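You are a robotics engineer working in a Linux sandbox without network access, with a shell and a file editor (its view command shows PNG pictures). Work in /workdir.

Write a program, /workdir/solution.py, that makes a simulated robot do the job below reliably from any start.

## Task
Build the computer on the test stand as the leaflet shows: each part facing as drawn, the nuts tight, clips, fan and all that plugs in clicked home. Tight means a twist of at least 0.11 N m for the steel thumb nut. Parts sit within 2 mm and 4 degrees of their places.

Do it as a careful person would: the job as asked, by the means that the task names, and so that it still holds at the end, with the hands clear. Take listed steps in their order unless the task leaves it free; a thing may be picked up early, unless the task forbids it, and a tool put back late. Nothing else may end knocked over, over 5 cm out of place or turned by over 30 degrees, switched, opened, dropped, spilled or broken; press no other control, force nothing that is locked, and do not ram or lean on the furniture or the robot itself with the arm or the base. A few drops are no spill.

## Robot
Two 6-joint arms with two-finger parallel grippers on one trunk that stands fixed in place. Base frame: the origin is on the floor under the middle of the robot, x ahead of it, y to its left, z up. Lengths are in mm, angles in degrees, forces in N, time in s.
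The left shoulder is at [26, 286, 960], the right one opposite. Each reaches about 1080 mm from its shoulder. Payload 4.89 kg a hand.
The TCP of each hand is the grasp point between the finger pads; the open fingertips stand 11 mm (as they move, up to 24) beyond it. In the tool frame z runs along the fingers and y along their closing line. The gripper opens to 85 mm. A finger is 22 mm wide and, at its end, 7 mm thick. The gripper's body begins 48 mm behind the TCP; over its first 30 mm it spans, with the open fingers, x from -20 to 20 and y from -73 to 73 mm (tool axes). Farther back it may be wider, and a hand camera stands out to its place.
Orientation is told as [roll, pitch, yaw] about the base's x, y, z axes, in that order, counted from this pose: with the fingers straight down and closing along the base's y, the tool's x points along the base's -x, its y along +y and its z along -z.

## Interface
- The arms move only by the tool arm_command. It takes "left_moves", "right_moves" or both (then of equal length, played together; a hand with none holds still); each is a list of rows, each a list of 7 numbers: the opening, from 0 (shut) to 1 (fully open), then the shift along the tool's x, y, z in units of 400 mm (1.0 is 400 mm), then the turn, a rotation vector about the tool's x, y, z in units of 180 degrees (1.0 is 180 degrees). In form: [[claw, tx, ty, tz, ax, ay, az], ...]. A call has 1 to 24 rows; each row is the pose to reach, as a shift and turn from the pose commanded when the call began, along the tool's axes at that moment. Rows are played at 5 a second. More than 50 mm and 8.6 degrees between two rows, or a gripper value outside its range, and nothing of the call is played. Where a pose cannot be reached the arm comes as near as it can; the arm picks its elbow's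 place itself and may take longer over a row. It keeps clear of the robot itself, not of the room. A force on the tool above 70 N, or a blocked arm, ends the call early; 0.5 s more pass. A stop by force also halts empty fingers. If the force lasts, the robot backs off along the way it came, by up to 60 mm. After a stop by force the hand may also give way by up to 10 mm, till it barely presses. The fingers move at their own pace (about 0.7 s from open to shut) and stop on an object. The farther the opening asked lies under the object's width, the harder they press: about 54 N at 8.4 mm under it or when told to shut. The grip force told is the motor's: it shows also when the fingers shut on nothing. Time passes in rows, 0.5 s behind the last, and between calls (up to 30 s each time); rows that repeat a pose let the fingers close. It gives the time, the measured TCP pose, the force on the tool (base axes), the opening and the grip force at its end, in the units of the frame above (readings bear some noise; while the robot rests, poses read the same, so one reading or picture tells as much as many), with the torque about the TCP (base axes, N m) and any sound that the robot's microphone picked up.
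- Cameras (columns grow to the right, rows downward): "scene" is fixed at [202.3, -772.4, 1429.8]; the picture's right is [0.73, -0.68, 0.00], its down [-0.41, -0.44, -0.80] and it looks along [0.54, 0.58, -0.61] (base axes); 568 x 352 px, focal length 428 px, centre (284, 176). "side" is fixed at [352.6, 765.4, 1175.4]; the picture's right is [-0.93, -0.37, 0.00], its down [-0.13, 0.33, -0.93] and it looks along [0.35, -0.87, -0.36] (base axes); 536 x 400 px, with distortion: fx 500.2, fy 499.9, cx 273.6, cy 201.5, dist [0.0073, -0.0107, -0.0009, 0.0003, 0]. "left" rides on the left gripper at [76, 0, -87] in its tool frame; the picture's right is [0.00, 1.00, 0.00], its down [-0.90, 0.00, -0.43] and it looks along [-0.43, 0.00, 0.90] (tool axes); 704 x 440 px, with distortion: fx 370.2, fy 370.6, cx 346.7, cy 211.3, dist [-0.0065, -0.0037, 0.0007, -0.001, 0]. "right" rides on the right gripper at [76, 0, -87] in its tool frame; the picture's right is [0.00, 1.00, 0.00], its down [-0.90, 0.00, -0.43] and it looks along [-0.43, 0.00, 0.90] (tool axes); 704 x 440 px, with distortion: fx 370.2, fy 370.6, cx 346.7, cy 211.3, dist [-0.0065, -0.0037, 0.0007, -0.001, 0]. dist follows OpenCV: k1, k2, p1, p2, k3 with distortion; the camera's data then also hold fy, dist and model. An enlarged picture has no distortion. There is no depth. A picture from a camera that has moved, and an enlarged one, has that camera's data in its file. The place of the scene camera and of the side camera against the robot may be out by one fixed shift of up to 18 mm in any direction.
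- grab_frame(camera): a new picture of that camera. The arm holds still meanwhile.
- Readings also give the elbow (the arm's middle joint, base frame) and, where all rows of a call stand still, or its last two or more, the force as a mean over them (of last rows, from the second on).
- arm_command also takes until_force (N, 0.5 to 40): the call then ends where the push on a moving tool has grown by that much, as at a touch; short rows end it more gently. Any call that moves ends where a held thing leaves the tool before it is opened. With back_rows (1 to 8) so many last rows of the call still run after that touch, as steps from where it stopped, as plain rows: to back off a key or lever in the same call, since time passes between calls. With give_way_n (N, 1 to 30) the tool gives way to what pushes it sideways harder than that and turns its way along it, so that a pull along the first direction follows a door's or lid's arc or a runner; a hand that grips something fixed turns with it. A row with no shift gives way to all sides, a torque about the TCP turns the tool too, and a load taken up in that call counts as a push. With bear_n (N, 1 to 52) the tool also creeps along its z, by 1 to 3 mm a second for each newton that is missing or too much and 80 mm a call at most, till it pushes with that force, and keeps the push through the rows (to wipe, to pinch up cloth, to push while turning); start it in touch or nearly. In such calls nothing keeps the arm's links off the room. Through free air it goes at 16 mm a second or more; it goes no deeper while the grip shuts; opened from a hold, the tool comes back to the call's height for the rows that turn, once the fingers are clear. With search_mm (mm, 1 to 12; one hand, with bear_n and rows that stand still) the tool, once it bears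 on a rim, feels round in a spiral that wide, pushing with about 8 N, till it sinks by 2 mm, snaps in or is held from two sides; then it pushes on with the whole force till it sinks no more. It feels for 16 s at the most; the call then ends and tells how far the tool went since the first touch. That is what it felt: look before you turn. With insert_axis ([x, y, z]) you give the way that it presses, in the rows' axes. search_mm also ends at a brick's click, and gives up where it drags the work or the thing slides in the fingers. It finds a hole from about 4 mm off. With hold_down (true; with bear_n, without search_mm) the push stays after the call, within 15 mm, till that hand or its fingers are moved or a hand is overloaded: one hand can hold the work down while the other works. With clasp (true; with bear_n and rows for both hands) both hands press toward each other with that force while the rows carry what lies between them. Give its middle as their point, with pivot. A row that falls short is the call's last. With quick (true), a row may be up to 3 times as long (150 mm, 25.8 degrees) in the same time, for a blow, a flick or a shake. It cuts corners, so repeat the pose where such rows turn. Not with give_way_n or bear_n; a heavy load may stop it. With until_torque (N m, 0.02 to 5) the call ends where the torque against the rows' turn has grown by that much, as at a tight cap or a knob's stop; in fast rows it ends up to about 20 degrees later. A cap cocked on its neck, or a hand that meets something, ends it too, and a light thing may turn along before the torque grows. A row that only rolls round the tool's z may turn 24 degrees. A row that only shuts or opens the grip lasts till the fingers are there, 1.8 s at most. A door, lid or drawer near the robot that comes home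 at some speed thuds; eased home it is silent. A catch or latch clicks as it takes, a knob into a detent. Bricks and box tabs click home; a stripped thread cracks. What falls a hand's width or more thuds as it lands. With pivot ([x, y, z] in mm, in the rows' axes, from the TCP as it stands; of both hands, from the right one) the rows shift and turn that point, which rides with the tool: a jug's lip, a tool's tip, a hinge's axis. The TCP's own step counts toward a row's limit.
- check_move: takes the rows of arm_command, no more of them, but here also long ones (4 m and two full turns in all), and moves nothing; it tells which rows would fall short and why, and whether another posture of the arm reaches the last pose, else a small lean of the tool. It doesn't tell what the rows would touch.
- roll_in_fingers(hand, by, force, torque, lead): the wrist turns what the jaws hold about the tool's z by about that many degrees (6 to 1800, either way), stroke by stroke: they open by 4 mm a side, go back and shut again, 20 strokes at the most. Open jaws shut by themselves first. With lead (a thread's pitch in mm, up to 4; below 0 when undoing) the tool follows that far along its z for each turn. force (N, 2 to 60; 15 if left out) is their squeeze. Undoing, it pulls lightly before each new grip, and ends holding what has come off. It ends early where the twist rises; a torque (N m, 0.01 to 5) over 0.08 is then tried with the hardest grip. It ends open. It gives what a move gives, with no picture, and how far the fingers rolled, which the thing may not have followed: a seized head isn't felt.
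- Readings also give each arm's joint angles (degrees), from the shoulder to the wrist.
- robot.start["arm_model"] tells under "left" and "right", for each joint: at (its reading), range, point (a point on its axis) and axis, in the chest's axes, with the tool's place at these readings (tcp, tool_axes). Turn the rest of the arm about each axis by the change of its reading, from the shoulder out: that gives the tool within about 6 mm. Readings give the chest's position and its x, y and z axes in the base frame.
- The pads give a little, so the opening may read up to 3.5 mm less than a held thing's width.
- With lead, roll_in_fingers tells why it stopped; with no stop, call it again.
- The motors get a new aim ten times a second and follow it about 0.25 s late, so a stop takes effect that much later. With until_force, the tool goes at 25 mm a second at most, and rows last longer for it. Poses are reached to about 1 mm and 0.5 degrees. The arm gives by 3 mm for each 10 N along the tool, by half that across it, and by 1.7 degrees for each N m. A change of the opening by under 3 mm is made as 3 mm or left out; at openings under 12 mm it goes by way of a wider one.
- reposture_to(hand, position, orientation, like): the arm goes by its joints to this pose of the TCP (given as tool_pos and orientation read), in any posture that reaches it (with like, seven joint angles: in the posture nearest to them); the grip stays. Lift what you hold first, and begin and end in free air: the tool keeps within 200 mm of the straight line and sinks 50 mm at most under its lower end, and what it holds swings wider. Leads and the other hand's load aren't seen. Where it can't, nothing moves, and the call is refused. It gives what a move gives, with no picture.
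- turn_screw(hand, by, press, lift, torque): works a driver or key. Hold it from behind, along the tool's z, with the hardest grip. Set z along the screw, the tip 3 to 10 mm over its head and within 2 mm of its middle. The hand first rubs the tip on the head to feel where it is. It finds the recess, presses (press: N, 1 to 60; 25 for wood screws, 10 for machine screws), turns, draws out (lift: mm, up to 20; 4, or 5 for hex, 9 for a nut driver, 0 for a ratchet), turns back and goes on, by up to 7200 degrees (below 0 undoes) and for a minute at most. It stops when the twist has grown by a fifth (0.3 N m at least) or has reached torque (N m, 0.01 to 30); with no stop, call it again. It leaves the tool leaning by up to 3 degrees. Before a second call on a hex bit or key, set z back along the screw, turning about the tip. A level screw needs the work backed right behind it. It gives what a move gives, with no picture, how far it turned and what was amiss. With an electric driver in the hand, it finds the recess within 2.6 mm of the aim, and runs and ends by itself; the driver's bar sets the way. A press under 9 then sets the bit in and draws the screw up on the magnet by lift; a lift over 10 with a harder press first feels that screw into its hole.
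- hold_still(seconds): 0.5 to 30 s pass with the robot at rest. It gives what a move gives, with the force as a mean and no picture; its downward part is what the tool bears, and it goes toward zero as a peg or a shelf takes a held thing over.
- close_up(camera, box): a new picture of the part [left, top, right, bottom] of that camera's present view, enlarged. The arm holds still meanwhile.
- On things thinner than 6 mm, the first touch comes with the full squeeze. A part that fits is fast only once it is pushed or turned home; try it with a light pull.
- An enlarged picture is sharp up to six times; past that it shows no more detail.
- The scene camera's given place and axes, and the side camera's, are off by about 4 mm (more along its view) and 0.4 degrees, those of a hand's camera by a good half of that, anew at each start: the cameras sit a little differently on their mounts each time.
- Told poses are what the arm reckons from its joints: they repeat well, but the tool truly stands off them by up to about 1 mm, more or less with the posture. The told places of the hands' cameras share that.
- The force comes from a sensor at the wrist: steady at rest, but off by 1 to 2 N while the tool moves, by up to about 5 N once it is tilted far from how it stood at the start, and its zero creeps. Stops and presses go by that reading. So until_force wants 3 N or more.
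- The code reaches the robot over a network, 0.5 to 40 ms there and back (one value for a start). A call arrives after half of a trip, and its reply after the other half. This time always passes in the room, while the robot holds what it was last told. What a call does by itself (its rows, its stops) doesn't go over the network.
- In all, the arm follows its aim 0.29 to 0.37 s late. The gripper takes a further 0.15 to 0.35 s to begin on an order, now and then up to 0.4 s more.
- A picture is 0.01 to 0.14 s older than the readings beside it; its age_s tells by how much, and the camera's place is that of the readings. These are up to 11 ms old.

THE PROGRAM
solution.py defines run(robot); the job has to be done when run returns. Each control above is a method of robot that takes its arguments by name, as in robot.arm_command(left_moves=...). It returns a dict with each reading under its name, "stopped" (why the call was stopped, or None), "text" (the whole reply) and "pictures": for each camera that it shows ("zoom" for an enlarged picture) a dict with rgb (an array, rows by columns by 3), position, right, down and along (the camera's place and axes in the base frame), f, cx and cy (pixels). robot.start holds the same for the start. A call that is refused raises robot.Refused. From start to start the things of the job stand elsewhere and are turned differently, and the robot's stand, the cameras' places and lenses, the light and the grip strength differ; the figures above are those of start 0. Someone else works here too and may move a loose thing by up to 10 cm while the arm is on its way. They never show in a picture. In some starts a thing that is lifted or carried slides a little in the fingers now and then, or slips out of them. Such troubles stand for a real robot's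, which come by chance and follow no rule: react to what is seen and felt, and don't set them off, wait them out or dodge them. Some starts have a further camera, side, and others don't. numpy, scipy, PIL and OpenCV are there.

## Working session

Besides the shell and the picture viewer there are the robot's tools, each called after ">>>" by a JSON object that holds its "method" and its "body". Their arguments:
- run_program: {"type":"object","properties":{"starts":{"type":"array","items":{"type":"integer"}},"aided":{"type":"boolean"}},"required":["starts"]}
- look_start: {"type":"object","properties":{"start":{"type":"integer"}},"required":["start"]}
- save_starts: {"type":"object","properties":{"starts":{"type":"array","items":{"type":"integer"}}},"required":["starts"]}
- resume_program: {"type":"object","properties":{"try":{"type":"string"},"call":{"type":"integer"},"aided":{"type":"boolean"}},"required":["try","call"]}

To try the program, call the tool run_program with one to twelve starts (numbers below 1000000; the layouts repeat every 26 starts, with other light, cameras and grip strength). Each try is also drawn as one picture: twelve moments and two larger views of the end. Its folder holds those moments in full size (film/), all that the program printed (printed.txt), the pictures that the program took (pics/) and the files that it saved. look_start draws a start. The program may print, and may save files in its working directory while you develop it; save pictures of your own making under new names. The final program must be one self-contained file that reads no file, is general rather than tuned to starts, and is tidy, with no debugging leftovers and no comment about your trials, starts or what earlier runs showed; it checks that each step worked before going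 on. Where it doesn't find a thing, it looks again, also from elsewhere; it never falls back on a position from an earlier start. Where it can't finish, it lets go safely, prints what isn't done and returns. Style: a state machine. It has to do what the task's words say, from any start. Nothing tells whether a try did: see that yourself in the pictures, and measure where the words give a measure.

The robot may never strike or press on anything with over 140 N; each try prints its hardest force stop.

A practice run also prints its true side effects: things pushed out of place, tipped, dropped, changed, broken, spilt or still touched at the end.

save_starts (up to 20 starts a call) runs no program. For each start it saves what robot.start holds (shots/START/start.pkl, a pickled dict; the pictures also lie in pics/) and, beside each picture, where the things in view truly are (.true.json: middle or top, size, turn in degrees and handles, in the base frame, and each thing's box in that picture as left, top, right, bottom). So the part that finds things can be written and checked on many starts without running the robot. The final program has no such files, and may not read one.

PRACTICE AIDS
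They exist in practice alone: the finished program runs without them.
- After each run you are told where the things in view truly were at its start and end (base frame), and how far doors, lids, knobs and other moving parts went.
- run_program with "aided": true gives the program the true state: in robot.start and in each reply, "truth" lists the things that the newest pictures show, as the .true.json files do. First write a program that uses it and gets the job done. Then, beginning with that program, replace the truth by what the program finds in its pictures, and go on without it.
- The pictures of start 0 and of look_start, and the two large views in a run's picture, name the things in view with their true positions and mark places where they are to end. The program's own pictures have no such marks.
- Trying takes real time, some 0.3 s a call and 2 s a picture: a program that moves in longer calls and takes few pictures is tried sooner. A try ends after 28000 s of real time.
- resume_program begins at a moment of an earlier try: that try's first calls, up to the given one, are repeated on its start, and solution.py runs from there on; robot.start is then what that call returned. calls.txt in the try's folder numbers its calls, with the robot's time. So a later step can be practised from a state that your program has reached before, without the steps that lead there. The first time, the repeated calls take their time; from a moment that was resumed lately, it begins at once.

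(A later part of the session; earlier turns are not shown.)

```bash
cd /workdir; cat src/o_hands.py
```

```text
# ----------------------------------------------------------------------------
# Handling: picking up, laying down, passing over, fitting, pressing and tightening.
# ----------------------------------------------------------------------------

TOUCH, DRAG_PUSH, WIGGLE = 4.0, 7.0, 1.3
THREAD_START = 4.3
THREAD_TURN = 2150.0
NUT_OPENING = NUT_WIDTH + 5
SNUG, TIGHT = 0.12, 0.3


class Push:
    """A hand that bears down on a point of a part, on its way to a goal."""

    def __init__(self, arm, goal, point):
        self.arm, self.goal, self.point = arm, goal, point
        self.snaps, self.centre = arm.snaps, vec(0, 0, 0)

    @property
    def clicked(self):
        return self.arm.snaps > self.snaps

    @property
    def height(self):
        return self.arm.pose[2, 3] - self.goal[2, 3]

    def _aim(self, force):
        offset = self.centre + self.height * EZ
        return self.arm.bearing(shifted(self.goal, offset), self.point + offset, -force * EZ)

    def bear(self, forces, low, wiggle=0.0):
        """Push with growing forces, each for as long as the part sinks, till a click or till it is low enough."""
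        ring = wiggle * direction(np.arange(0, 360, 45))
        for force in forces:
            before = np.inf
            while low < self.height < before - 1.2 and not self.clicked:
                before, aim = self.height, self._aim(force)
                if self.arm.play([aim, *shifted(aim, ring[:8 * bool(wiggle)]), aim, aim]) and not self.clicked:
                    raise Trouble("the push was stopped")

    def seek(self, headings):
        """Slide the part outward along headings, under a light push, till it sinks.  Tells whether it is in a hole."""
        start, held = self.height, 0
        for angle in headings:
            aim = self._aim(7)
            self.arm.follow([aim] * 2)
            self.arm.play(shifted(aim, direction(angle) * vec(1, 2, 3, 4, 4)[:, None]), until_force=8)
            place = (self.arm.pose[:3, 3] - self.goal[:3, 3]) * (1, 1, 0)
            if self.height < start - 0.9 or self.clicked:
                self.centre = place
                return True
            held += length(place - self.centre) < 1.6
            if held == 4:
                return True
        return False

    def ease(self):
        self.arm.follow([self._aim(0.5)] * 2)


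class Twist:
    """A hand that turns a nut on its stud.  The arm gives to the nut in each grip, which shows better where the stud is."""

    def __init__(self, arm, tool, centre):
        self.arm, self.tool, self.centre = arm, tool, centre
        self.step = 22.5 if angle_between(tool[:3, 2], -EZ) < 0.1 else 7.5

    def _arc(self, start, end, step):
        angles = np.linspace(start, end, math.ceil(abs(end - start) / step) + 1)
        return [turned(self.tool, EZ, -angle, self.centre) for angle in angles]

    def _follow_the_nut(self):
        closing = self.arm.pose[:3, 1] * (1, 1, 0)
        shift = 0.7 * closing * ((self.arm.pose[:3, 3] - self.centre) @ closing)
        self.tool, self.centre = shifted(self.tool, shift), self.centre + shift

    def stroke(self, angle, firmly):
        """Go back, grip and turn.  Tells whether the nut withstood: a light twist, or firmly gripped a tight nut's."""
        arm = self.arm
        back = [arm.aim] + self._arc((heading(self.tool[:3, 1]) - heading(arm.aim[:3, 1]) + 45) % 360 - 45, 0, self.step)
        arm.follow(back + [self.tool] * 3, [NUT_OPENING] * (len(back) + 1) + [0 if firmly else NUT_WIDTH - 3.5] * 2)
        if not arm.grips(NUT_WIDTH - 1):
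            raise Trouble("the nut is not on its stud")
        self._follow_the_nut()
        if max(distance(arm.pose, arm.aim)) > 2:
            arm.aim = arm.pose
        stop = arm.play(self._arc(0, angle, 3 if firmly else self.step), until_torque=TIGHT if firmly else SNUG)
        self._follow_the_nut()
        return stop is not None


class Crew(Lookout):
    """Handles the parts.  Each skill checks its outcome and raises Trouble where that is wrong."""

    @property
    def holder(self):
        return next((arm for arm in self.arms if arm.grasp), None)

    def widest(self, tool, grasp, margins=(14, 10, 7)):
        """The widest useful opening for which there is room round a grasp and on the way to it."""
        tools = backed(tool, vec(0, 8, 18, 30)[:, None])
        obstacles = Boxes.joined([self.scene.obstacles([grasp.thing]), Boxes.at(grasp.thing.kind.shape.hull, tool @ grasp.hold)])
        roomy = (margin for margin in margins if Boxes.at(finger_spans(grasp.width + margin), tools, 0).gaps(obstacles, 1)[0] > 0.8)
        return min(grasp.width + next(roomy, 4.5), FULL_OPENING)

    def _close_in(self, arm, tool, grasp):
        """Feel the way from before a thing to its grasp and shut the fingers; they draw back again if that fails."""
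        opening = arm.asked
        arm.settle(backed(tool, APPROACH - 10))
        short = 0.0
        if arm.feel(tool, 6):
            short = (tool[:3, 3] - arm.pose[:3, 3]) @ tool[:3, 2]
            arm.follow([backed(arm.pose, 0.8)] * 2)
        if short < 2.5:
            arm.set_opening(0)
            if arm.grips(grasp.width, grasp.exact):
                return
        arm.let_go(opening)
        raise Trouble("the fingers met something on their way" if short >= 2.5 else "the fingers did not shut on the part as planned")

    def pick(self, way):
        arm, grasp, thing = way.arm, way.grasp, way.grasp.thing
        kind, placed = thing.kind, way.tool @ grasp.hold
        trust = 0.7 ** len(thing.failed_grasps)
        thing.failed_grasps.append(way.tool)
        self.travel(arm, backed(way.tool, APPROACH), self.widest(way.tool, grasp))
        views, others = [arm.look(thing.centre, kind.shape.radius + 14)], self.scene.occluders(kind, placed, thing)
        fit = fit_shape(kind.shape, placed, views, 2.5, (placed, stiffness(0.8, 0.8)), others)
        if fit.count > 25 and judge(kind, fit.pose, views, others) < 0.45 * trust * min(thing.score, 0.8):
            raise Trouble(f"the {kind.name} is no longer where it was")
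        self._close_in(arm, fit.pose @ inverse(grasp.hold), grasp)
        arm.grasp, thing.held, thing.pose = grasp, True, fit.pose
        arm.draw_back(EZ, LIFT)
        if not arm.grips(grasp.width, grasp.exact):
            raise Trouble(f"the {kind.name} did not come along")
        thing.failed_grasps.pop()

    def drag(self, way, thing):
        """Press shut fingertips on a thing and draw it over the bench."""
        arm = way.arm
        thing.failed_grasps.append(way.tool)
        self.travel(arm, shifted(way.tool, 14 * EZ), 0)
        if arm.feel(shifted(way.tool, (self.scene.level + 1.5 - fingertip_heights(way.tool, 0)) * EZ), TOUCH, 3):
            start = arm.bearing(arm.pose, apply(arm.pose, fingertip_reach(0) * EZ), -DRAG_PUSH * EZ)
            arm.follow([start] * 2)
            arm.feel(shifted(start, way.shift), 3 * DRAG_PUSH)
            thing.pose = shifted(thing.pose, (arm.pose[:3, 3] - start[:3, 3]) * (1, 1, 0))
        thing.exact = False
        arm.draw_back(EZ, 25)

    def still_holds(self, arm):
        """Whether a hand has its thing; the opening tells, but for thin things, which have to be seen."""
        grasp, kind = arm.grasp, arm.grasp.thing.kind
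        if arm.opening > 1.5 or grasp.width > 7:
            return arm.opening > 1.5
        views = [arm.look(apply(arm.held_pose, kind.shape.centre), kind.shape.radius + 10)]
        return self._fit_held(arm.pose, grasp, views, ())[0] > POSSIBLE

    def put_down(self, way):
        arm, thing = way.arm, way.grasp.thing
        self.travel(arm, shifted(way.tool, 18 * EZ))
        if arm.feel(shifted(way.tool, -8 * EZ), TOUCH):
            arm.follow([shifted(arm.pose, 0.7 * EZ)] * 2)
        thing.failed_grasps = []
        arm.let_go(self.widest(arm.pose, way.grasp))

    def lay_off(self, arm):
        """Get rid of a held thing: on a free spot, or else gently on whatever is under it."""
        try:
            way = self.planner.way_down(arm, arm.grasp, arm.grasp.thing.pose)
            if way:
                self.put_down(way)
        finally:
            if arm.grasp:
                arm.feel(shifted(arm.aim, (self.scene.level - arm.aim[2, 3]) * EZ), TOUCH)
                arm.let_go(min(arm.opening + 12, FULL_OPENING))

    @staticmethod
    def _fit_held(tool, grasp, views, others):
        """Fit a held thing to views, nearby first and then as if it had slid.  Gives (score, pose)."""
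        kind, start = grasp.thing.kind, tool @ grasp.hold
        results = []
        for reach, shift, turn in ((3, (1.5, 0.5, 1.5), (1.5, 3, 1.5)), (10, (6, 0.7, 6), (3, 12, 3))):
            placed = fit_shape(kind.shape, start, views, reach, (start, stiffness(shift, turn, tool)), others, budget=350).pose
            results.append((judge(kind, placed, views, others) * (0.93 if results else 1), placed))
            if results[0][0] > 0.7:
                break
        return max(results, key=lambda result: result[0])

    def pass_over(self, way):
        """Bring a held thing to a meeting place, where the other hand takes it."""
        taker, giver, thing = way.arm, self.other(way.arm), way.grasp.thing
        shape, giving = thing.kind.shape, giver.grasp
        self.travel(giver, way.tool @ way.grasp.hold @ inverse(giving.hold))
        self.travel(taker, backed(way.tool, APPROACH + 10), self.widest(way.tool, way.grasp))
        views = [arm.look(apply(giver.held_pose, shape.centre), shape.radius + 14) for arm in (taker, giver)]
        views[0].blockers += giver.hand()
        score, placed = self._fit_held(giver.pose, giving, views, ())
        if score < POSSIBLE:
            raise Trouble(f"the {thing.kind.name} is not in the hand as it should be")
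        shift, turn = distance(placed, giver.held_pose)
        giving.hold = inverse(giver.pose) @ placed
        if shift > 5 or turn > 7:
            raise Trouble(f"the {thing.kind.name} has slid in the fingers")
        placed = fit_shape(shape, placed, views[:1], 2, (placed, stiffness(0.8, 0.5))).pose
        self._close_in(taker, placed @ inverse(way.grasp.hold), way.grasp)
        giver.grasp, taker.grasp = None, way.grasp
        giver.let_go(self.widest(giver.pose, giving))
        if not taker.grips(way.grasp.width):
            raise Trouble(f"the {thing.kind.name} was lost between the hands")

    def _measure(self, arm, base, seat):
        """See a held part over its seat with both cameras and correct its hold.  Gives the seat as this arm reckons it."""
        grasp, kind, watcher = arm.grasp, arm.grasp.thing.kind, self.other(arm)
        point = (seat[:3, 3] + apply(arm.held_pose, kind.shape.centre)) / 2
        half = max(48, 0.9 * kind.shape.radius)
        views = [arm.look(point, half)]
        held = [(kind.shape, arm.held_pose)]
        targets = np.vstack([apply(arm.held_pose, kind.shape.corners[::2] * 0.8), seat[:3, 3] + kind.entry * EZ])
        own_side, near_side = heading(views[0].position - point), heading(watcher.kinematics.base - point)
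        sides = sorted((own_side + 90, own_side - 90), key=lambda side: abs(wrap(side - near_side)))
        for side in [near_side - 40, near_side + 40] if kind is BOARD else [near_side + np.clip(wrap(sides[0] - near_side), -50, 50)]:
            view = self.observe(watcher, point, half, (52, side, 200 + kind.shape.radius), targets)
            if view:
                view.blockers += arm.hand()
                views.append(view)
        self.park(watcher)
        corrections = [self.register(view, base, seat[:3, 3], held) for view in views]
        tool, others = corrections[0] @ arm.pose, self.scene.occluders(kind, arm.held_pose)
        score, placed = self._fit_held(tool, grasp, views, others)
        if score < POSSIBLE:
            raise Trouble(f"the {kind.name} is not in the hand as it should be")
        rivals = [(judge(kind, rival, views, others), rival) for rival in look_alikes(kind, placed)]
        placed = max([(1.2 * score, placed)] + rivals, key=lambda result: result[0])[1]
        grasp.hold = inverse(tool) @ placed
        return inverse(corrections[0]) @ seat

    def insert(self, way, base):
        """Bring a held part into its seat and let it go.  Tells whether it clicked."""
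        arm, grasp, kind = way.arm, way.grasp, way.grasp.thing.kind
        self.travel(arm, shifted(way.tool, (kind.entry + HOVER + 6) * EZ))
        expected, seat = grasp.hold, way.tool @ grasp.hold
        seat = self._measure(arm, base, seat)
        shift, turn = distance(expected, grasp.hold)
        if turn > 12 or ((shift > 2.5 or turn > 4) and not self.planner.way_in(arm, grasp, seat)):
            raise Trouble(f"the {kind.name} has slid in the fingers")
        if kind.turns == ROUND:
            seat = pose(seat[:3, 3], rot_between(arm.held_pose[:3, 2], seat[:3, 2]) @ arm.held_pose[:3, :3])
        goal = shifted(seat, THREAD_START * (kind is NUT) * EZ) @ inverse(grasp.hold)
        arm.settle(shifted(seat @ inverse(grasp.hold), (kind.entry + 3) * EZ))
        push, low = Push(arm, goal, seat[:3, 3]), -3 if kind.clicks else 0.7
        arm.feel(shifted(goal, -4 * EZ), TOUCH, 3)
        push.bear((9, 14), low, WIGGLE)
        found = push.clicked or push.height < (2.6 if kind.clicks else 1.4)
        if not found and push.seek(heading(seat[:3, 0]) + vec(0, 180, 90, 270, 45, 225, 135, 315)):
            push.bear((9, 14), low, WIGGLE)
            found = push.height < (5.8 if kind.clicks else 2.2)
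        if kind.clicks and (found or push.height < 5.4):
            push.bear((22, 30, 37, 43, 48), max(push.height - 5, low))
        push.ease()
        if not (found or push.clicked):
            raise Trouble(f"the {kind.name} stands {push.height:.1f} mm over its seat")
        arm.let_go(self.widest(arm.pose, grasp, (10, 7)))
        return push.clicked

    def seat_error(self, thing, base, arm=None):
        """How a part stands off its seat: (sideways, height, turn); seen from where an arm is, or else from two sides."""
        kind, seat = thing.kind, thing.pose
        views = [arm.look(thing.centre, max(48, 0.9 * kind.shape.radius))] if arm else self.close_views(thing)
        for view in views:
            self.register(view, base, seat[:3, 3])
        others = self.scene.occluders(kind, seat, thing)
        prior = seat, stiffness((0.5, 0.5, 3) if arm else 3, (2, 2, 1.5) if arm else 5)
        placed = fit_shape(kind.shape, seat, views, 5, prior, others).pose
        if judge(kind, placed, views, others) < 0.3:
            return np.inf, np.inf, np.inf
        shift = placed[:3, 3] - seat[:3, 3]
        return length(shift[:2]), shift[2], angle_between(placed[:3, 2], seat[:3, 2]) if kind.turns == ROUND else distance(placed, seat)[1]

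    def _come_over(self, arm, tool, opening, thing, base):
        """Bring a hand over a fitted part.  Gives what has to be done to poses there for this arm's reckoning."""
        self.travel(arm, shifted(tool, 14 * EZ), opening)
        return inverse(self.register(arm.look(thing.centre, 55), base, thing.pose[:3, 3]))

    def press(self, thing, base):
        """Press a part home with shut fingertips.  Tells whether it clicked."""
        way = self.planner.way_to_press(thing)
        if not way:
            raise Trouble(f"no fingertip gets at the {thing.kind.name}")
        arm = way.arm
        correction = self._come_over(arm, way.tool, 0, thing, base)
        goal = correction @ way.tool
        arm.settle(shifted(goal, 11 * EZ))
        push = Push(arm, goal, apply(correction @ thing.pose, EZ * thing.kind.shape.high[2]))
        if arm.feel(shifted(goal, -5 * EZ), TOUCH, 3):
            push.bear((15, 27, 38, 47, 55) if thing.kind.clicks else (10,), -3)
            push.ease()
        arm.draw_back(EZ, 20)
        return push.clicked

    def tighten(self, nut, base):
        """Turn a nut down its stud, stroke by stroke, until it withstands a firm twist.  Gives the way that did it."""
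        cost, tool, stroke, arm = min(((*self.planner.strokes(arm, nut), arm) for arm in self.arms), key=lambda arc: arc[0])
        if not np.isfinite(cost):
            raise Trouble("no hand can turn the nut")
        centre = apply(self._come_over(arm, tool, NUT_OPENING, nut, base), nut.pose[:3, 3])
        tool = shifted(tool, centre - nut.pose[:3, 3])
        twist = Twist(arm, tool, centre)
        arm.settle(shifted(tool, 14 * EZ))
        try:
            if arm.feel(tool, 6) and arm.pose[2, 3] > tool[2, 3] + 2.5:
                raise Trouble("the fingers met something beside the nut")
            for _ in range(math.ceil(2 * THREAD_TURN / stroke)):
                if twist.stroke(stroke, firmly=False) and all(twist.stroke(min(stroke, arc), firmly=True) for arc in (60, 30)):
                    return Way(cost, arm, tool, None)
            raise Trouble("the nut does not get tight")
        finally:
            arm.aim = arm.pose
            arm.let_go(NUT_OPENING)
```

```bash
cd /workdir; cat src/g_kinds.py; cat src/n_crew.py
```

```text
# ----------------------------------------------------------------------------
# Kinds of things: how they lie, how they can be held, and where they go.
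# ----------------------------------------------------------------------------

ROUND = 12
BITES = np.array([2.2, 3.2, 4.5, 5.8, 7.2, 8.6, 10.5, 13.0, 16.0, 20.0, 25.0])
SIDE_STEPS = np.array([-34.0, -26, -19, -13, -8, -5, -2.5, 0, 2.5, 5, 8, 13, 19, 26, 34])


class Grasps:
    """Tool poses in a part's frame, each with the width held, a cost and the number of its group of likes.

    Exact grasps lay the pads flat on two faces, so that the part keeps its pose as they shut.
    """

    def __init__(self, tools, widths, costs, groups, exact=True):
        self.tools, self.widths, self.costs, self.groups, self.exact = tools, widths, costs, groups, exact

    @staticmethod
    def single(tool, width):
        return Grasps(tool[None], vec(width), vec(0), np.zeros(1, int))

    @staticmethod
    def either_way(rows, exact=True):
        """From rows of (tool, width, cost, what makes it like others), with the hand either way round."""
        groups = {}
        rows = [(tool @ spin, width, cost, groups.setdefault((like, flip), len(groups)))
                for tool, width, cost, like in rows for flip, spin in enumerate(pose(rotation=yaws(2)))]
        return Grasps(*map(np.array, zip(*rows)), exact) if rows else None


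def rough_grasps(shape, placed):
    """Pinches across a thing as it lies, with level pads that may stand askew to its sides; or None."""
    points, middle = apply(placed, shape.wire), apply(placed, shape.centre)
    low, high = points[:, 2].min(), points[:, 2].max()
    sides = [heading(axis) for axis in placed[:3, :3].T if abs(axis[2]) < 0.8]
    shifts = [shift for shift in (0, 5, -5, 11, -11, 18, -18, 28, -28, 40, -40) if abs(shift) < 0.8 * shape.radius]
    rows = []
    for side, skew, lean in itertools.product(sides, (0, 8, -8, 16, -16, 24, -24), range(-50, 51, 10)):
        axes = rot(EZ, side + skew + 90) @ rot(EY, lean) @ FINGERS_DOWN
        for shift, height in itertools.product(shifts, {low + 1.2, max(low + 1.2, high - 7), max(low + 1.2, high - 14)}):
            tips = middle * (1, 1, 0) + shift * direction(side + skew + 90) + EZ * (height + 11 * abs(axes[2, 0]))
            local = (points - tips) @ axes
            maybe, surely = (local[(np.abs(local[:, 0]) < half) & (local[:, 2] < depth)] for half, depth in ((12, 0.5), (9, -2)))
            if len(surely) < 8:
                continue
            ends = surely[:, 1].min(), surely[:, 1].max()
            contacts = np.array([surely[np.abs(surely[:, 1] - end) < 0.8].mean(0) for end in ends])
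            width, doubt = np.ptp(maybe[:, 1]), np.ptp(maybe[:, 1]) - np.ptp(ends)
            slant = length((contacts[1] - contacts[0]) * (1, 0, 1)) / max(np.ptp(ends), 1)
            lever = length((tips + axes @ contacts.mean(0) - middle)[:2])
            if 8 < width < 78 and doubt < 5 and slant < 0.45:
                tool = pose(tips + axes @ (0, maybe[:, 1].min() + width / 2, -fingertip_reach(width)), axes)
                cost = 6 + abs(skew) / 6 + doubt + 6 * slant + lever / 8 + 8 / -contacts[:, 2].max()
                rows.append((inverse(placed) @ tool, 2.0 * math.ceil(width / 2), cost, (side, skew, lean)))
    return Grasps.either_way(rows, exact=False)


class Grip:
    """Two opposite faces of a part: a box, and the axis along which the fingers close on it.

    spare is a span along z that the fingers leave free for the other hand.
    """

    def __init__(self, axis, xs, ys, zs, cost=0.0, spare=None):
        self.index, self.spans, self.cost = "xyz".index(axis), np.array([xs, ys, zs], float), cost
        self.spare = [(square(40), square(40), spare)] if spare else []
        self.width = float(np.ptp(self.spans[self.index]))

    def _face_points(self):
        marks = [np.linspace(low, high, 1 if k == self.index else max(2, int((high - low) / 1.5) + 1))
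                 for k, (low, high) in enumerate(self.spans)]
        points = np.array(list(itertools.product(*marks)))
        points[:, self.index] = self.spans[self.index].mean()
        return points

    def placements(self, shape, heavy):
        """Ways to lay the pads on the faces, as rows of Grasps without the group's number."""
        closing, middle, points = np.eye(3)[self.index], self.spans.mean(1), self._face_points()
        for angle in range(0, 360, 10):
            axes = frame_zy(rot(closing, angle) @ np.roll(closing, 1), closing)
            across, _, along = ((points - middle) @ axes).T
            for side in SIDE_STEPS:
                under = np.abs(across - side) < 9.5
                if not under.any():
                    continue
                tips = along[under].min() + BITES
                touch = under & (along < tips[:, None] - 0.3)
                share = touch / touch.sum(1, keepdims=True)
                contacts = share @ points
                spread = np.sqrt(np.maximum(share @ length(points) ** 2 - length(contacts) ** 2, 0.1))
                lever = length((contacts - shape.centre) * (1 - closing))
                costs = (self.cost + 12 / BITES + 10 / spread + ((share @ across - side) / 5) ** 2
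                         + lever / (8 if heavy else 25) + 0.1 * np.maximum(tips - along[under].max() - 7, 0))
                for k in np.flatnonzero((costs < 14) & (tips < along[under].max() + 12)):
                    place = middle + axes @ (side, 0, tips[k] - fingertip_reach(self.width))
                    yield pose(place, axes), costs[k], (angle, round(side / 9))

    def room(self, shape, tools):
        """Whether the hand at each tool pose touches the part nowhere but on the two faces."""
        spans = finger_spans(self.width + 5, self.width + 0.7) + body_spans(self.width + 0.7)[:3]
        return Boxes.at(spans, tools).gaps(Boxes.at(list(shape.hull) + self.spare, np.eye(4)), 0.1) > 0


class Kind:
    """What is known of a kind of thing.

    turns is its symmetry about z; ups are the sides that usually lie up, and other_ups those that may after a fall;
    cell is the grain, in mm, at which it is searched; faint makes up for edges that hardly show;
    entry is how deep it goes into its seat, and drop how far short of that the fingers may let it go.
    """

    def __init__(self, name, shape, grips=(), count=1, turns=1, ups=(EZ,), other_ups=(), cell=2, faint=1.0,
                 entry=6.0, clicks=True, drop=0.0):
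        self.name, self.shape, self.grips, self.count, self.turns = name, shape, grips, count, turns
        self.ups, self.other_ups, self.cell, self.faint = ups, other_ups, cell, faint
        self.entry, self.clicks, self.drop = entry, clicks, drop
        self.symmetries = pose(rotation=yaws(turns))

    def grasps(self):
        rows = []
        for number, grip in enumerate(self.grips):
            found = list(grip.placements(self.shape, heavy=self.shape.radius > 100))
            fitting = itertools.compress(found, grip.room(self.shape, np.array([tool for tool, _, _ in found])))
            rows += [(tool, grip.width, cost, (number, like)) for tool, cost, like in fitting]
        return Grasps.either_way(rows)

    def side_up(self, placed):
        """The direction, in its own frame, that is up once the thing has settled from a pose."""
        if self.turns == ROUND and abs(placed[2, 2]) < 0.7:
            return unit(placed[2, :3] * (1, 1, 0))
        return max(self.ups + self.other_ups + (-EZ,) * (self.turns == ROUND), key=lambda side: placed[2, :3] @ side)

    def likelihood(self, placed):
        """Less than 1 for a side up that is rare."""
        if self is NUT:
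            return 1.0 if abs(placed[2, 2]) > 0.6 else 0.6
        return 1.0 if self.turns == ROUND or max(placed[2, :3] @ up for up in self.ups) > 0.64 else 0.8

    def equals(self, placed):
        """All poses that mean the same; a round thing is first rolled so that its y axis is level."""
        if self.turns == ROUND and abs(placed[2, 2]) < 0.97:
            placed = pose(placed[:3, 3], frame_zy(placed[:3, 2], np.cross(EZ, placed[:3, 2])))
        if self is NUT and placed[2, 2] < 0.5:
            flipped = placed @ pose(2 * self.shape.centre, rot(EY, 180))
            return np.concatenate([side @ self.symmetries for side in (placed, flipped) if side[2, 2] > -0.5])
        return placed @ self.symmetries


def card_kind(name, shape, plug, thickness_grips):
    ends, top = (shape.low[0], shape.high[0]), shape.high[2] - 0.2
    grips = thickness_grips + [Grip("z", square(plug), square(2), (0, top), 1.5)]
    if ends[1] - ends[0] < 78:
        grips.append(Grip("x", ends, square(2), (6.1, top), 0.5))
    return Kind(name, shape, grips, ups=(EY, EZ), other_ups=(-EY,))


BOARD = Kind("mainboard", board_shape(), [Grip(axis, about(25, 22.1), about(-13, 22), (3, 17.2)) for axis in "xy"],
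             cell=4, entry=10.1, clicks=False)
NUT = Kind("thumb nut", nut_shape(), [Grip("y", square(3), square(16), (0, 10)), Grip("z", square(12), square(12), (0, 10), 4)],
           count=4, turns=ROUND, other_ups=(EX,), cell=1, entry=7.7, clicks=False, drop=3.5)
PROCESSOR = Kind("processor", processor_shape(), [Grip("x", square(37.5), square(33), (0, 2.4)),
                                                  Grip("y", square(33), square(37.5), (0, 2.4)),
                                                  Grip("x", square(33.1), square(33), (1.7, 4.6), 3),
                                                  Grip("y", square(33), square(33.1), (1.7, 4.6), 3)],
                 other_ups=(-EZ,), faint=1.7, entry=3.5, clicks=False, drop=1.5)
STICK = Kind("storage stick", stick_shape(), [Grip("y", square(80), square(22.1), (0, 9.7)),
                                              Grip("x", square(80), square(22.1), (0, 6.9), 4)],
             other_ups=(-EZ, EY, -EY), entry=3.6)
COOLER = Kind("cooler", cooler_shape(), [Grip("y", square(58), square(58.1), (3, 32)),
                                         Grip("x", square(58.1), square(58), (6.7, 32), 0.5)],
              turns=2, other_ups=(-EZ, EY), entry=16.0, clicks=False)
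CLIP = Kind("cooler clip", clip_shape(), [Grip("y", square(1), square(13), (0, 33)), Grip("z", square(8), square(8), (0, 34), 3)],
            count=2, turns=ROUND, ups=(EX,), other_ups=(EZ, -EZ), entry=12.9)
FAN = Kind("fan", fan_shape(), [Grip("y", square(50), square(50.1), (0, 15))], turns=4, other_ups=(-EZ, EX), entry=4.1)
MEMORY = Kind("memory module", memory_shape(), [Grip("x", square(6.35), square(133), (5.9, 31)),
                                                Grip("z", square(2), square(133), (0, 31), 3)],
              count=2, other_ups=(EX, -EX), faint=2.0, entry=15.5)
POWER = Kind("power module", power_shape(), [Grip("y", (-4, 2), square(52.2), (6.1, 38)),
                                             Grip("x", (-3.1, 4.95), square(44), (15, 35)),
                                             Grip("z", (-3.1, -1.1), square(50), (0, 38), 2)],
             ups=(EX,), other_ups=(-EX, EZ))
NETWORK = card_kind("network card", network_shape(), 26, [Grip("y", (-33, 35), square(2), (33.6, 43.5)),
                                                          Grip("y", (-14, 35), (-2.6, 1), (10, 43.5), 1.5)])
GRAPHICS = card_kind("graphics card", graphics_shape(), 80, [Grip("y", (-55, 56), (-5.1, 1), (10, 53.2)),
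                                                             Grip("y", (-13, 29), (-12, 1), (10, 51.6))])
DIAGNOSTIC = card_kind("diagnostic card", diagnostic_shape(), 40, [Grip("y", (-33, -1), square(2), (10, 39.5)),
                                                                   Grip("y", (0, 26), (-5, 1), (17.7, 35.4))])
BEEPER = Kind("beeper", beeper_shape(), [Grip("y", square(1), square(12.5), (6.1, 17.4)),
                                         Grip("y", square(1), square(12.5), (6.1, 8.7), -4, spare=(10.5, 18)),
                                         Grip("y", square(1), square(12.5), (12.7, 17.4), -3, spare=(0, 12.7)),
                                         Grip("z", square(4), square(4), (0, 17.4), 3)],
              turns=ROUND, ups=(EX,), other_ups=(EZ, -EZ), cell=1)
CELL = Kind("coin cell", cell_shape(), [Grip("y", square(16), square(4.4), (11, 29)),
                                        Grip("x", square(20.8), square(4), (16, 23.4), 2)],
            other_ups=(EY, -EY), cell=1, faint=1.4)

STAND = Kind("test stand", stand_shape(), cell=4)
RACK = Kind("rack", rack_shape(), cell=4)
BLOCK = Kind("block", block_shape(), cell=4)
REST = Kind("board rest", rest_shape(), turns=2, cell=4)
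PEDESTAL = Kind("pedestal", pedestal_shape(), turns=4)
LEAFLET = Kind("leaflet", leaflet_shape())

FIXTURES = [RACK, BLOCK, REST]
PARTS = [BOARD, GRAPHICS, NETWORK, DIAGNOSTIC, COOLER, FAN, MEMORY, POWER, STICK, PROCESSOR, CLIP, CELL, BEEPER, NUT]
LEAFLET_BY_STAND = pose((-5, 122, 0), rot(EX, 59.6))

# The leaflet's steps, each with its seat: the mainboard's in the stand's frame, all others in the board's.
STEPS = [(kind, pose((*place, height))) for kind, places, height in (
    (BOARD, [(0, 0)], 18 + BOARD_THICKNESS), (NUT, BOARD_HOLES, 0.0), (PROCESSOR, [PROCESSOR_AT], 3.9), (STICK, [STICK_AT], 1.8),
    (COOLER, [PROCESSOR_AT], 8.95), (CLIP, STUDS_AT, 15.05), (FAN, [PROCESSOR_AT], 41.0), (MEMORY, MEMORY_AT, 0.6),
    (POWER, [POWER_AT], 0.6), (NETWORK, [NETWORK_AT], 0.6), (GRAPHICS, [GRAPHICS_AT], 0.6), (DIAGNOSTIC, [DIAGNOSTIC_AT], 0.6),
    (BEEPER, [BEEPER_AT], 0.6), (CELL, [CELL_AT], 0.8)) for place in places]


# ----------------------------------------------------------------------------
# Both arms in the scene: getting about and looking.
# ----------------------------------------------------------------------------

# Changes to a wished view's tilt, azimuth and range, the smallest first.
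WISH_CHANGES = sorted(itertools.product((0, 14, -14, 27, 40), (0, 20, -20, 40, -40, 65, -65, 95, -95), (0, 70, 160, 300)),
                      key=lambda change: abs(change[0]) / 14 + abs(change[1]) / 30 + change[2] / 70)
SURVEY_PLACES = [(x, y) for k, x in enumerate(range(-450, 451, 150)) for y in (-175, -5, 165)[::1 - 2 * (k % 2)]
                 if y < 100 or abs(x) > 160]
SIGHT_RADIUS = 125.0
VIEW_GAP, VIEW_HEIGHT = 18.0, 48.0


def look_for_stand(arms, swings):
    """Draw both arms back and find the stand from high above.  Gives its rough pose, or None."""
    def swing(arm, angle):
        arm.arrive(arm.kinematics.forward(postures_between(arm.kinematics, arm.posture, home_posture(angle))), FULL_OPENING)

    views = []
    for arm in arms:
        swing(arm, HOME_SWING)
    for arm in arms:
        own = []
        for angle in swings:
            swing(arm, angle)
            own.append(arm.look())
        swing(arm, HOME_SWING)
        arm.gain[:] = 1.25 * bench_gain(own)
        views += own
    return find_stand(views)


class Lookout:
    """Moves the arms through free air, one at a time, and finds things with their cameras."""

    def __init__(self, arms, scene):
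        self.arms, self.scene, self.planner = arms, scene, Planner(scene, arms)
        self.other = self.planner.other

    def nearest_arm(self, point):
        return min(self.arms, key=lambda arm: length(arm.kinematics.base - point) + 1e4 * bool(arm.grasp))

    def _in_the_way(self, arm):
        other = self.other(arm)
        return Boxes.joined([self.scene.obstacles(), other.boxes(other.posture, other.opening, other.grasp)])

    def _fly(self, arm, goal, opening):
        rows = find_route(arm, goal, arm.opening if opening is None else opening, self._in_the_way(arm), self.scene.level)
        if rows:
            later = arm.asked if opening is None else opening
            arm.arrive(rows, np.where(np.arange(len(rows)) < len(rows) // 2, min(arm.asked, later), later))
        return bool(rows)

    def park(self, arm):
        """Send an empty hand home."""
        home = arm.kinematics.forward(home_posture())
        if not arm.grasp and distance(arm.aim, home)[0] > 20:
            self._fly(arm, home, FULL_OPENING)

    def travel(self, arm, goal, opening=None):
        """Bring a hand to a pose, with the other arm out of its way."""
        self.park(self.other(arm))
        if not self._fly(arm, goal, opening):
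            raise Trouble(f"there is no clear way for the {arm.name} arm")

    def observe(self, arm, point, half, wish, targets=None, but=None):
        """A picture of a point from as near a wished (tilt, azimuth, range) as reach and a clear sight allow, or None."""
        other = self.other(arm)
        self.park(other)
        eyes = [eye_at(point, *vec(*wish) + change) for change in WISH_CHANGES if wish[0] + change[0] < 72]
        screens = Boxes.joined([other.boxes(other.posture, other.opening)]
                               + [thing.boxes() for thing in self.scene.things if thing is not but and not thing.held])
        obstacles = Boxes.joined([self._in_the_way(arm), Boxes.at([(*BENCH_AREA, (0, VIEW_HEIGHT - VIEW_GAP))], self.scene.stand.pose)])

        @functools.cache
        def hidden(k):
            return np.mean(sight_lines(eyes[k], [point] if targets is None else targets).gaps(screens, 1) < 0)

        def roomy_viewpoints():
            for least, most in ((-1, 0.15), (0.15, 0.6), (0.6, 1)):
                for k, eye in enumerate(eyes):
                    tools = viewpoints(arm, eye, point)[:8] if least < hidden(k) <= most else []
                    if len(tools):
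                        yield from tools[arm.boxes(arm.kinematics.solve(tools), FULL_OPENING).gaps(obstacles, VIEW_GAP) >= VIEW_GAP][:2]

        for tool in itertools.islice(roomy_viewpoints(), 10):
            if self._fly(arm, tool, FULL_OPENING):
                return arm.look(point, half)
        return None

    def calibrate_cameras(self):
        """Find each camera's mount and colour balance, and with them the exact poses of stand and leaflet."""
        stand, found = self.scene.stand, []
        for arm in self.arms:
            self.park(self.other(arm))
            pad_views = []
            for opening in (70, 25):
                arm.set_opening(opening)
                pad_views.append(arm.look(apply(arm.pose, 5 * EZ), max(22, 0.42 * opening)))
            middle = stand.pose[:3, 3] + 10 * EZ
            toward = heading(arm.kinematics.base - middle)
            views = [self.observe(arm, middle, None, (32, toward + turn, 300), but=stand) for turn in (-65, 0, 65)]
            views = [view for view in views if view]
            if not views:
                raise Trouble(f"the {arm.name} camera cannot get a view of the stand")
            arm.gain[:] = bench_gain(views, stand.pose)
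            for view in views:
                view.gain = arm.gain
            rough = fit_shape(STAND.shape, stand.pose, views, 30, finest=4).pose
            found.append((calibrate(arm, pad_views, views, rough, (8, 5, 3, 2, 1.2, 0.8)), views))
        ranges = [np.mean([length(view.position - middle) for view in views]) for _, views in found]
        mean = blend(found[0][0], found[1][0], ranges[0] ** 4 / (ranges[0] ** 4 + ranges[1] ** 4))
        stand.pose = pose(mean[:3, 3], rot(EZ, heading(mean[:3, 0])))
        self.scene.fit_leaflet(found[0][1] + found[1][1])

    def sweep(self, places, tilt, turn, range_mm):
        """Pictures of places, from a side that is turned from the robot's, as sights for Scene.discover."""
        sights = []
        for place in sorted(places, key=lambda place: self.nearest_arm(place).name):
            arm = self.nearest_arm(place)
            view = self.observe(arm, place, None, (tilt, heading(arm.kinematics.base - place) + turn, range_mm), [place + 45 * EZ])
            if view:
                sights.append((view, place, SIGHT_RADIUS * range_mm / 255))
        return sights

    def survey(self, tilt, turn, shift):
        """Sights of the whole bench."""
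        return self.sweep(apply(self.scene.stand.pose, [(x + shift, y, 6) for x, y in SURVEY_PLACES]), tilt, turn, 255)

    def close_views(self, thing):
        """Two enlarged pictures of a thing; a lying clip is seen from one of its ends."""
        arm, shape = self.nearest_arm(thing.centre), thing.kind.shape
        toward = arm.kinematics.base - thing.centre
        tilt, azimuth, apart = 28, heading(toward), 55
        if thing.kind is CLIP and abs(thing.pose[2, 2]) < 0.7:
            tilt, azimuth, apart = 45, heading(thing.pose[:3, 2] * np.sign(thing.pose[:3, 2] @ toward)), 28
        corners = apply(thing.pose, shape.corners)
        targets = 0.8 * corners[np.argsort(corners[:, 2])[4:]] + 0.2 * thing.centre + 3 * EZ
        views = [self.observe(arm, thing.centre, shape.radius + 30, (tilt, azimuth + turn, 190 + 0.6 * shape.radius), targets, thing)
                 for turn in (-apart, apart)]
        return [view for view in views if view]

    def locate(self, thing):
        """Find a loose thing exactly, and its near neighbours.  Tells whether it is there."""
        views = self.close_views(thing)
        if not views or not self.scene.relocate(thing, views):
            return False
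        for other in self.scene.near(thing.centre, thing.kind.shape.radius + 15, thing):
            if other.loose and not other.exact and other.boxes().gaps(thing.boxes(), 22)[0] < 22 and len(best_views(views, other.centre)) > 1:
                self.scene.relocate(other, views)
        return True

    def register(self, view, base, point, held=()):
        """Correct a view's place by the stand or the board as it shows round a point.  Gives the correction."""
        radius = 75 if base.kind is BOARD else 200
        others = list(held) + [thing.body for thing in self.scene.near(point, radius, base) if thing.kind.grips]
        seen = fit_shape(base.kind.shape, base.pose, [view], 3, (base.pose, stiffness(1.5, 0.4)), others, (point, radius)).pose
        correction = base.pose @ inverse(seen)
        view.camera, view.blockers = correction @ view.camera, [(shape, correction @ placed) for shape, placed in view.blockers]
        return correction
```

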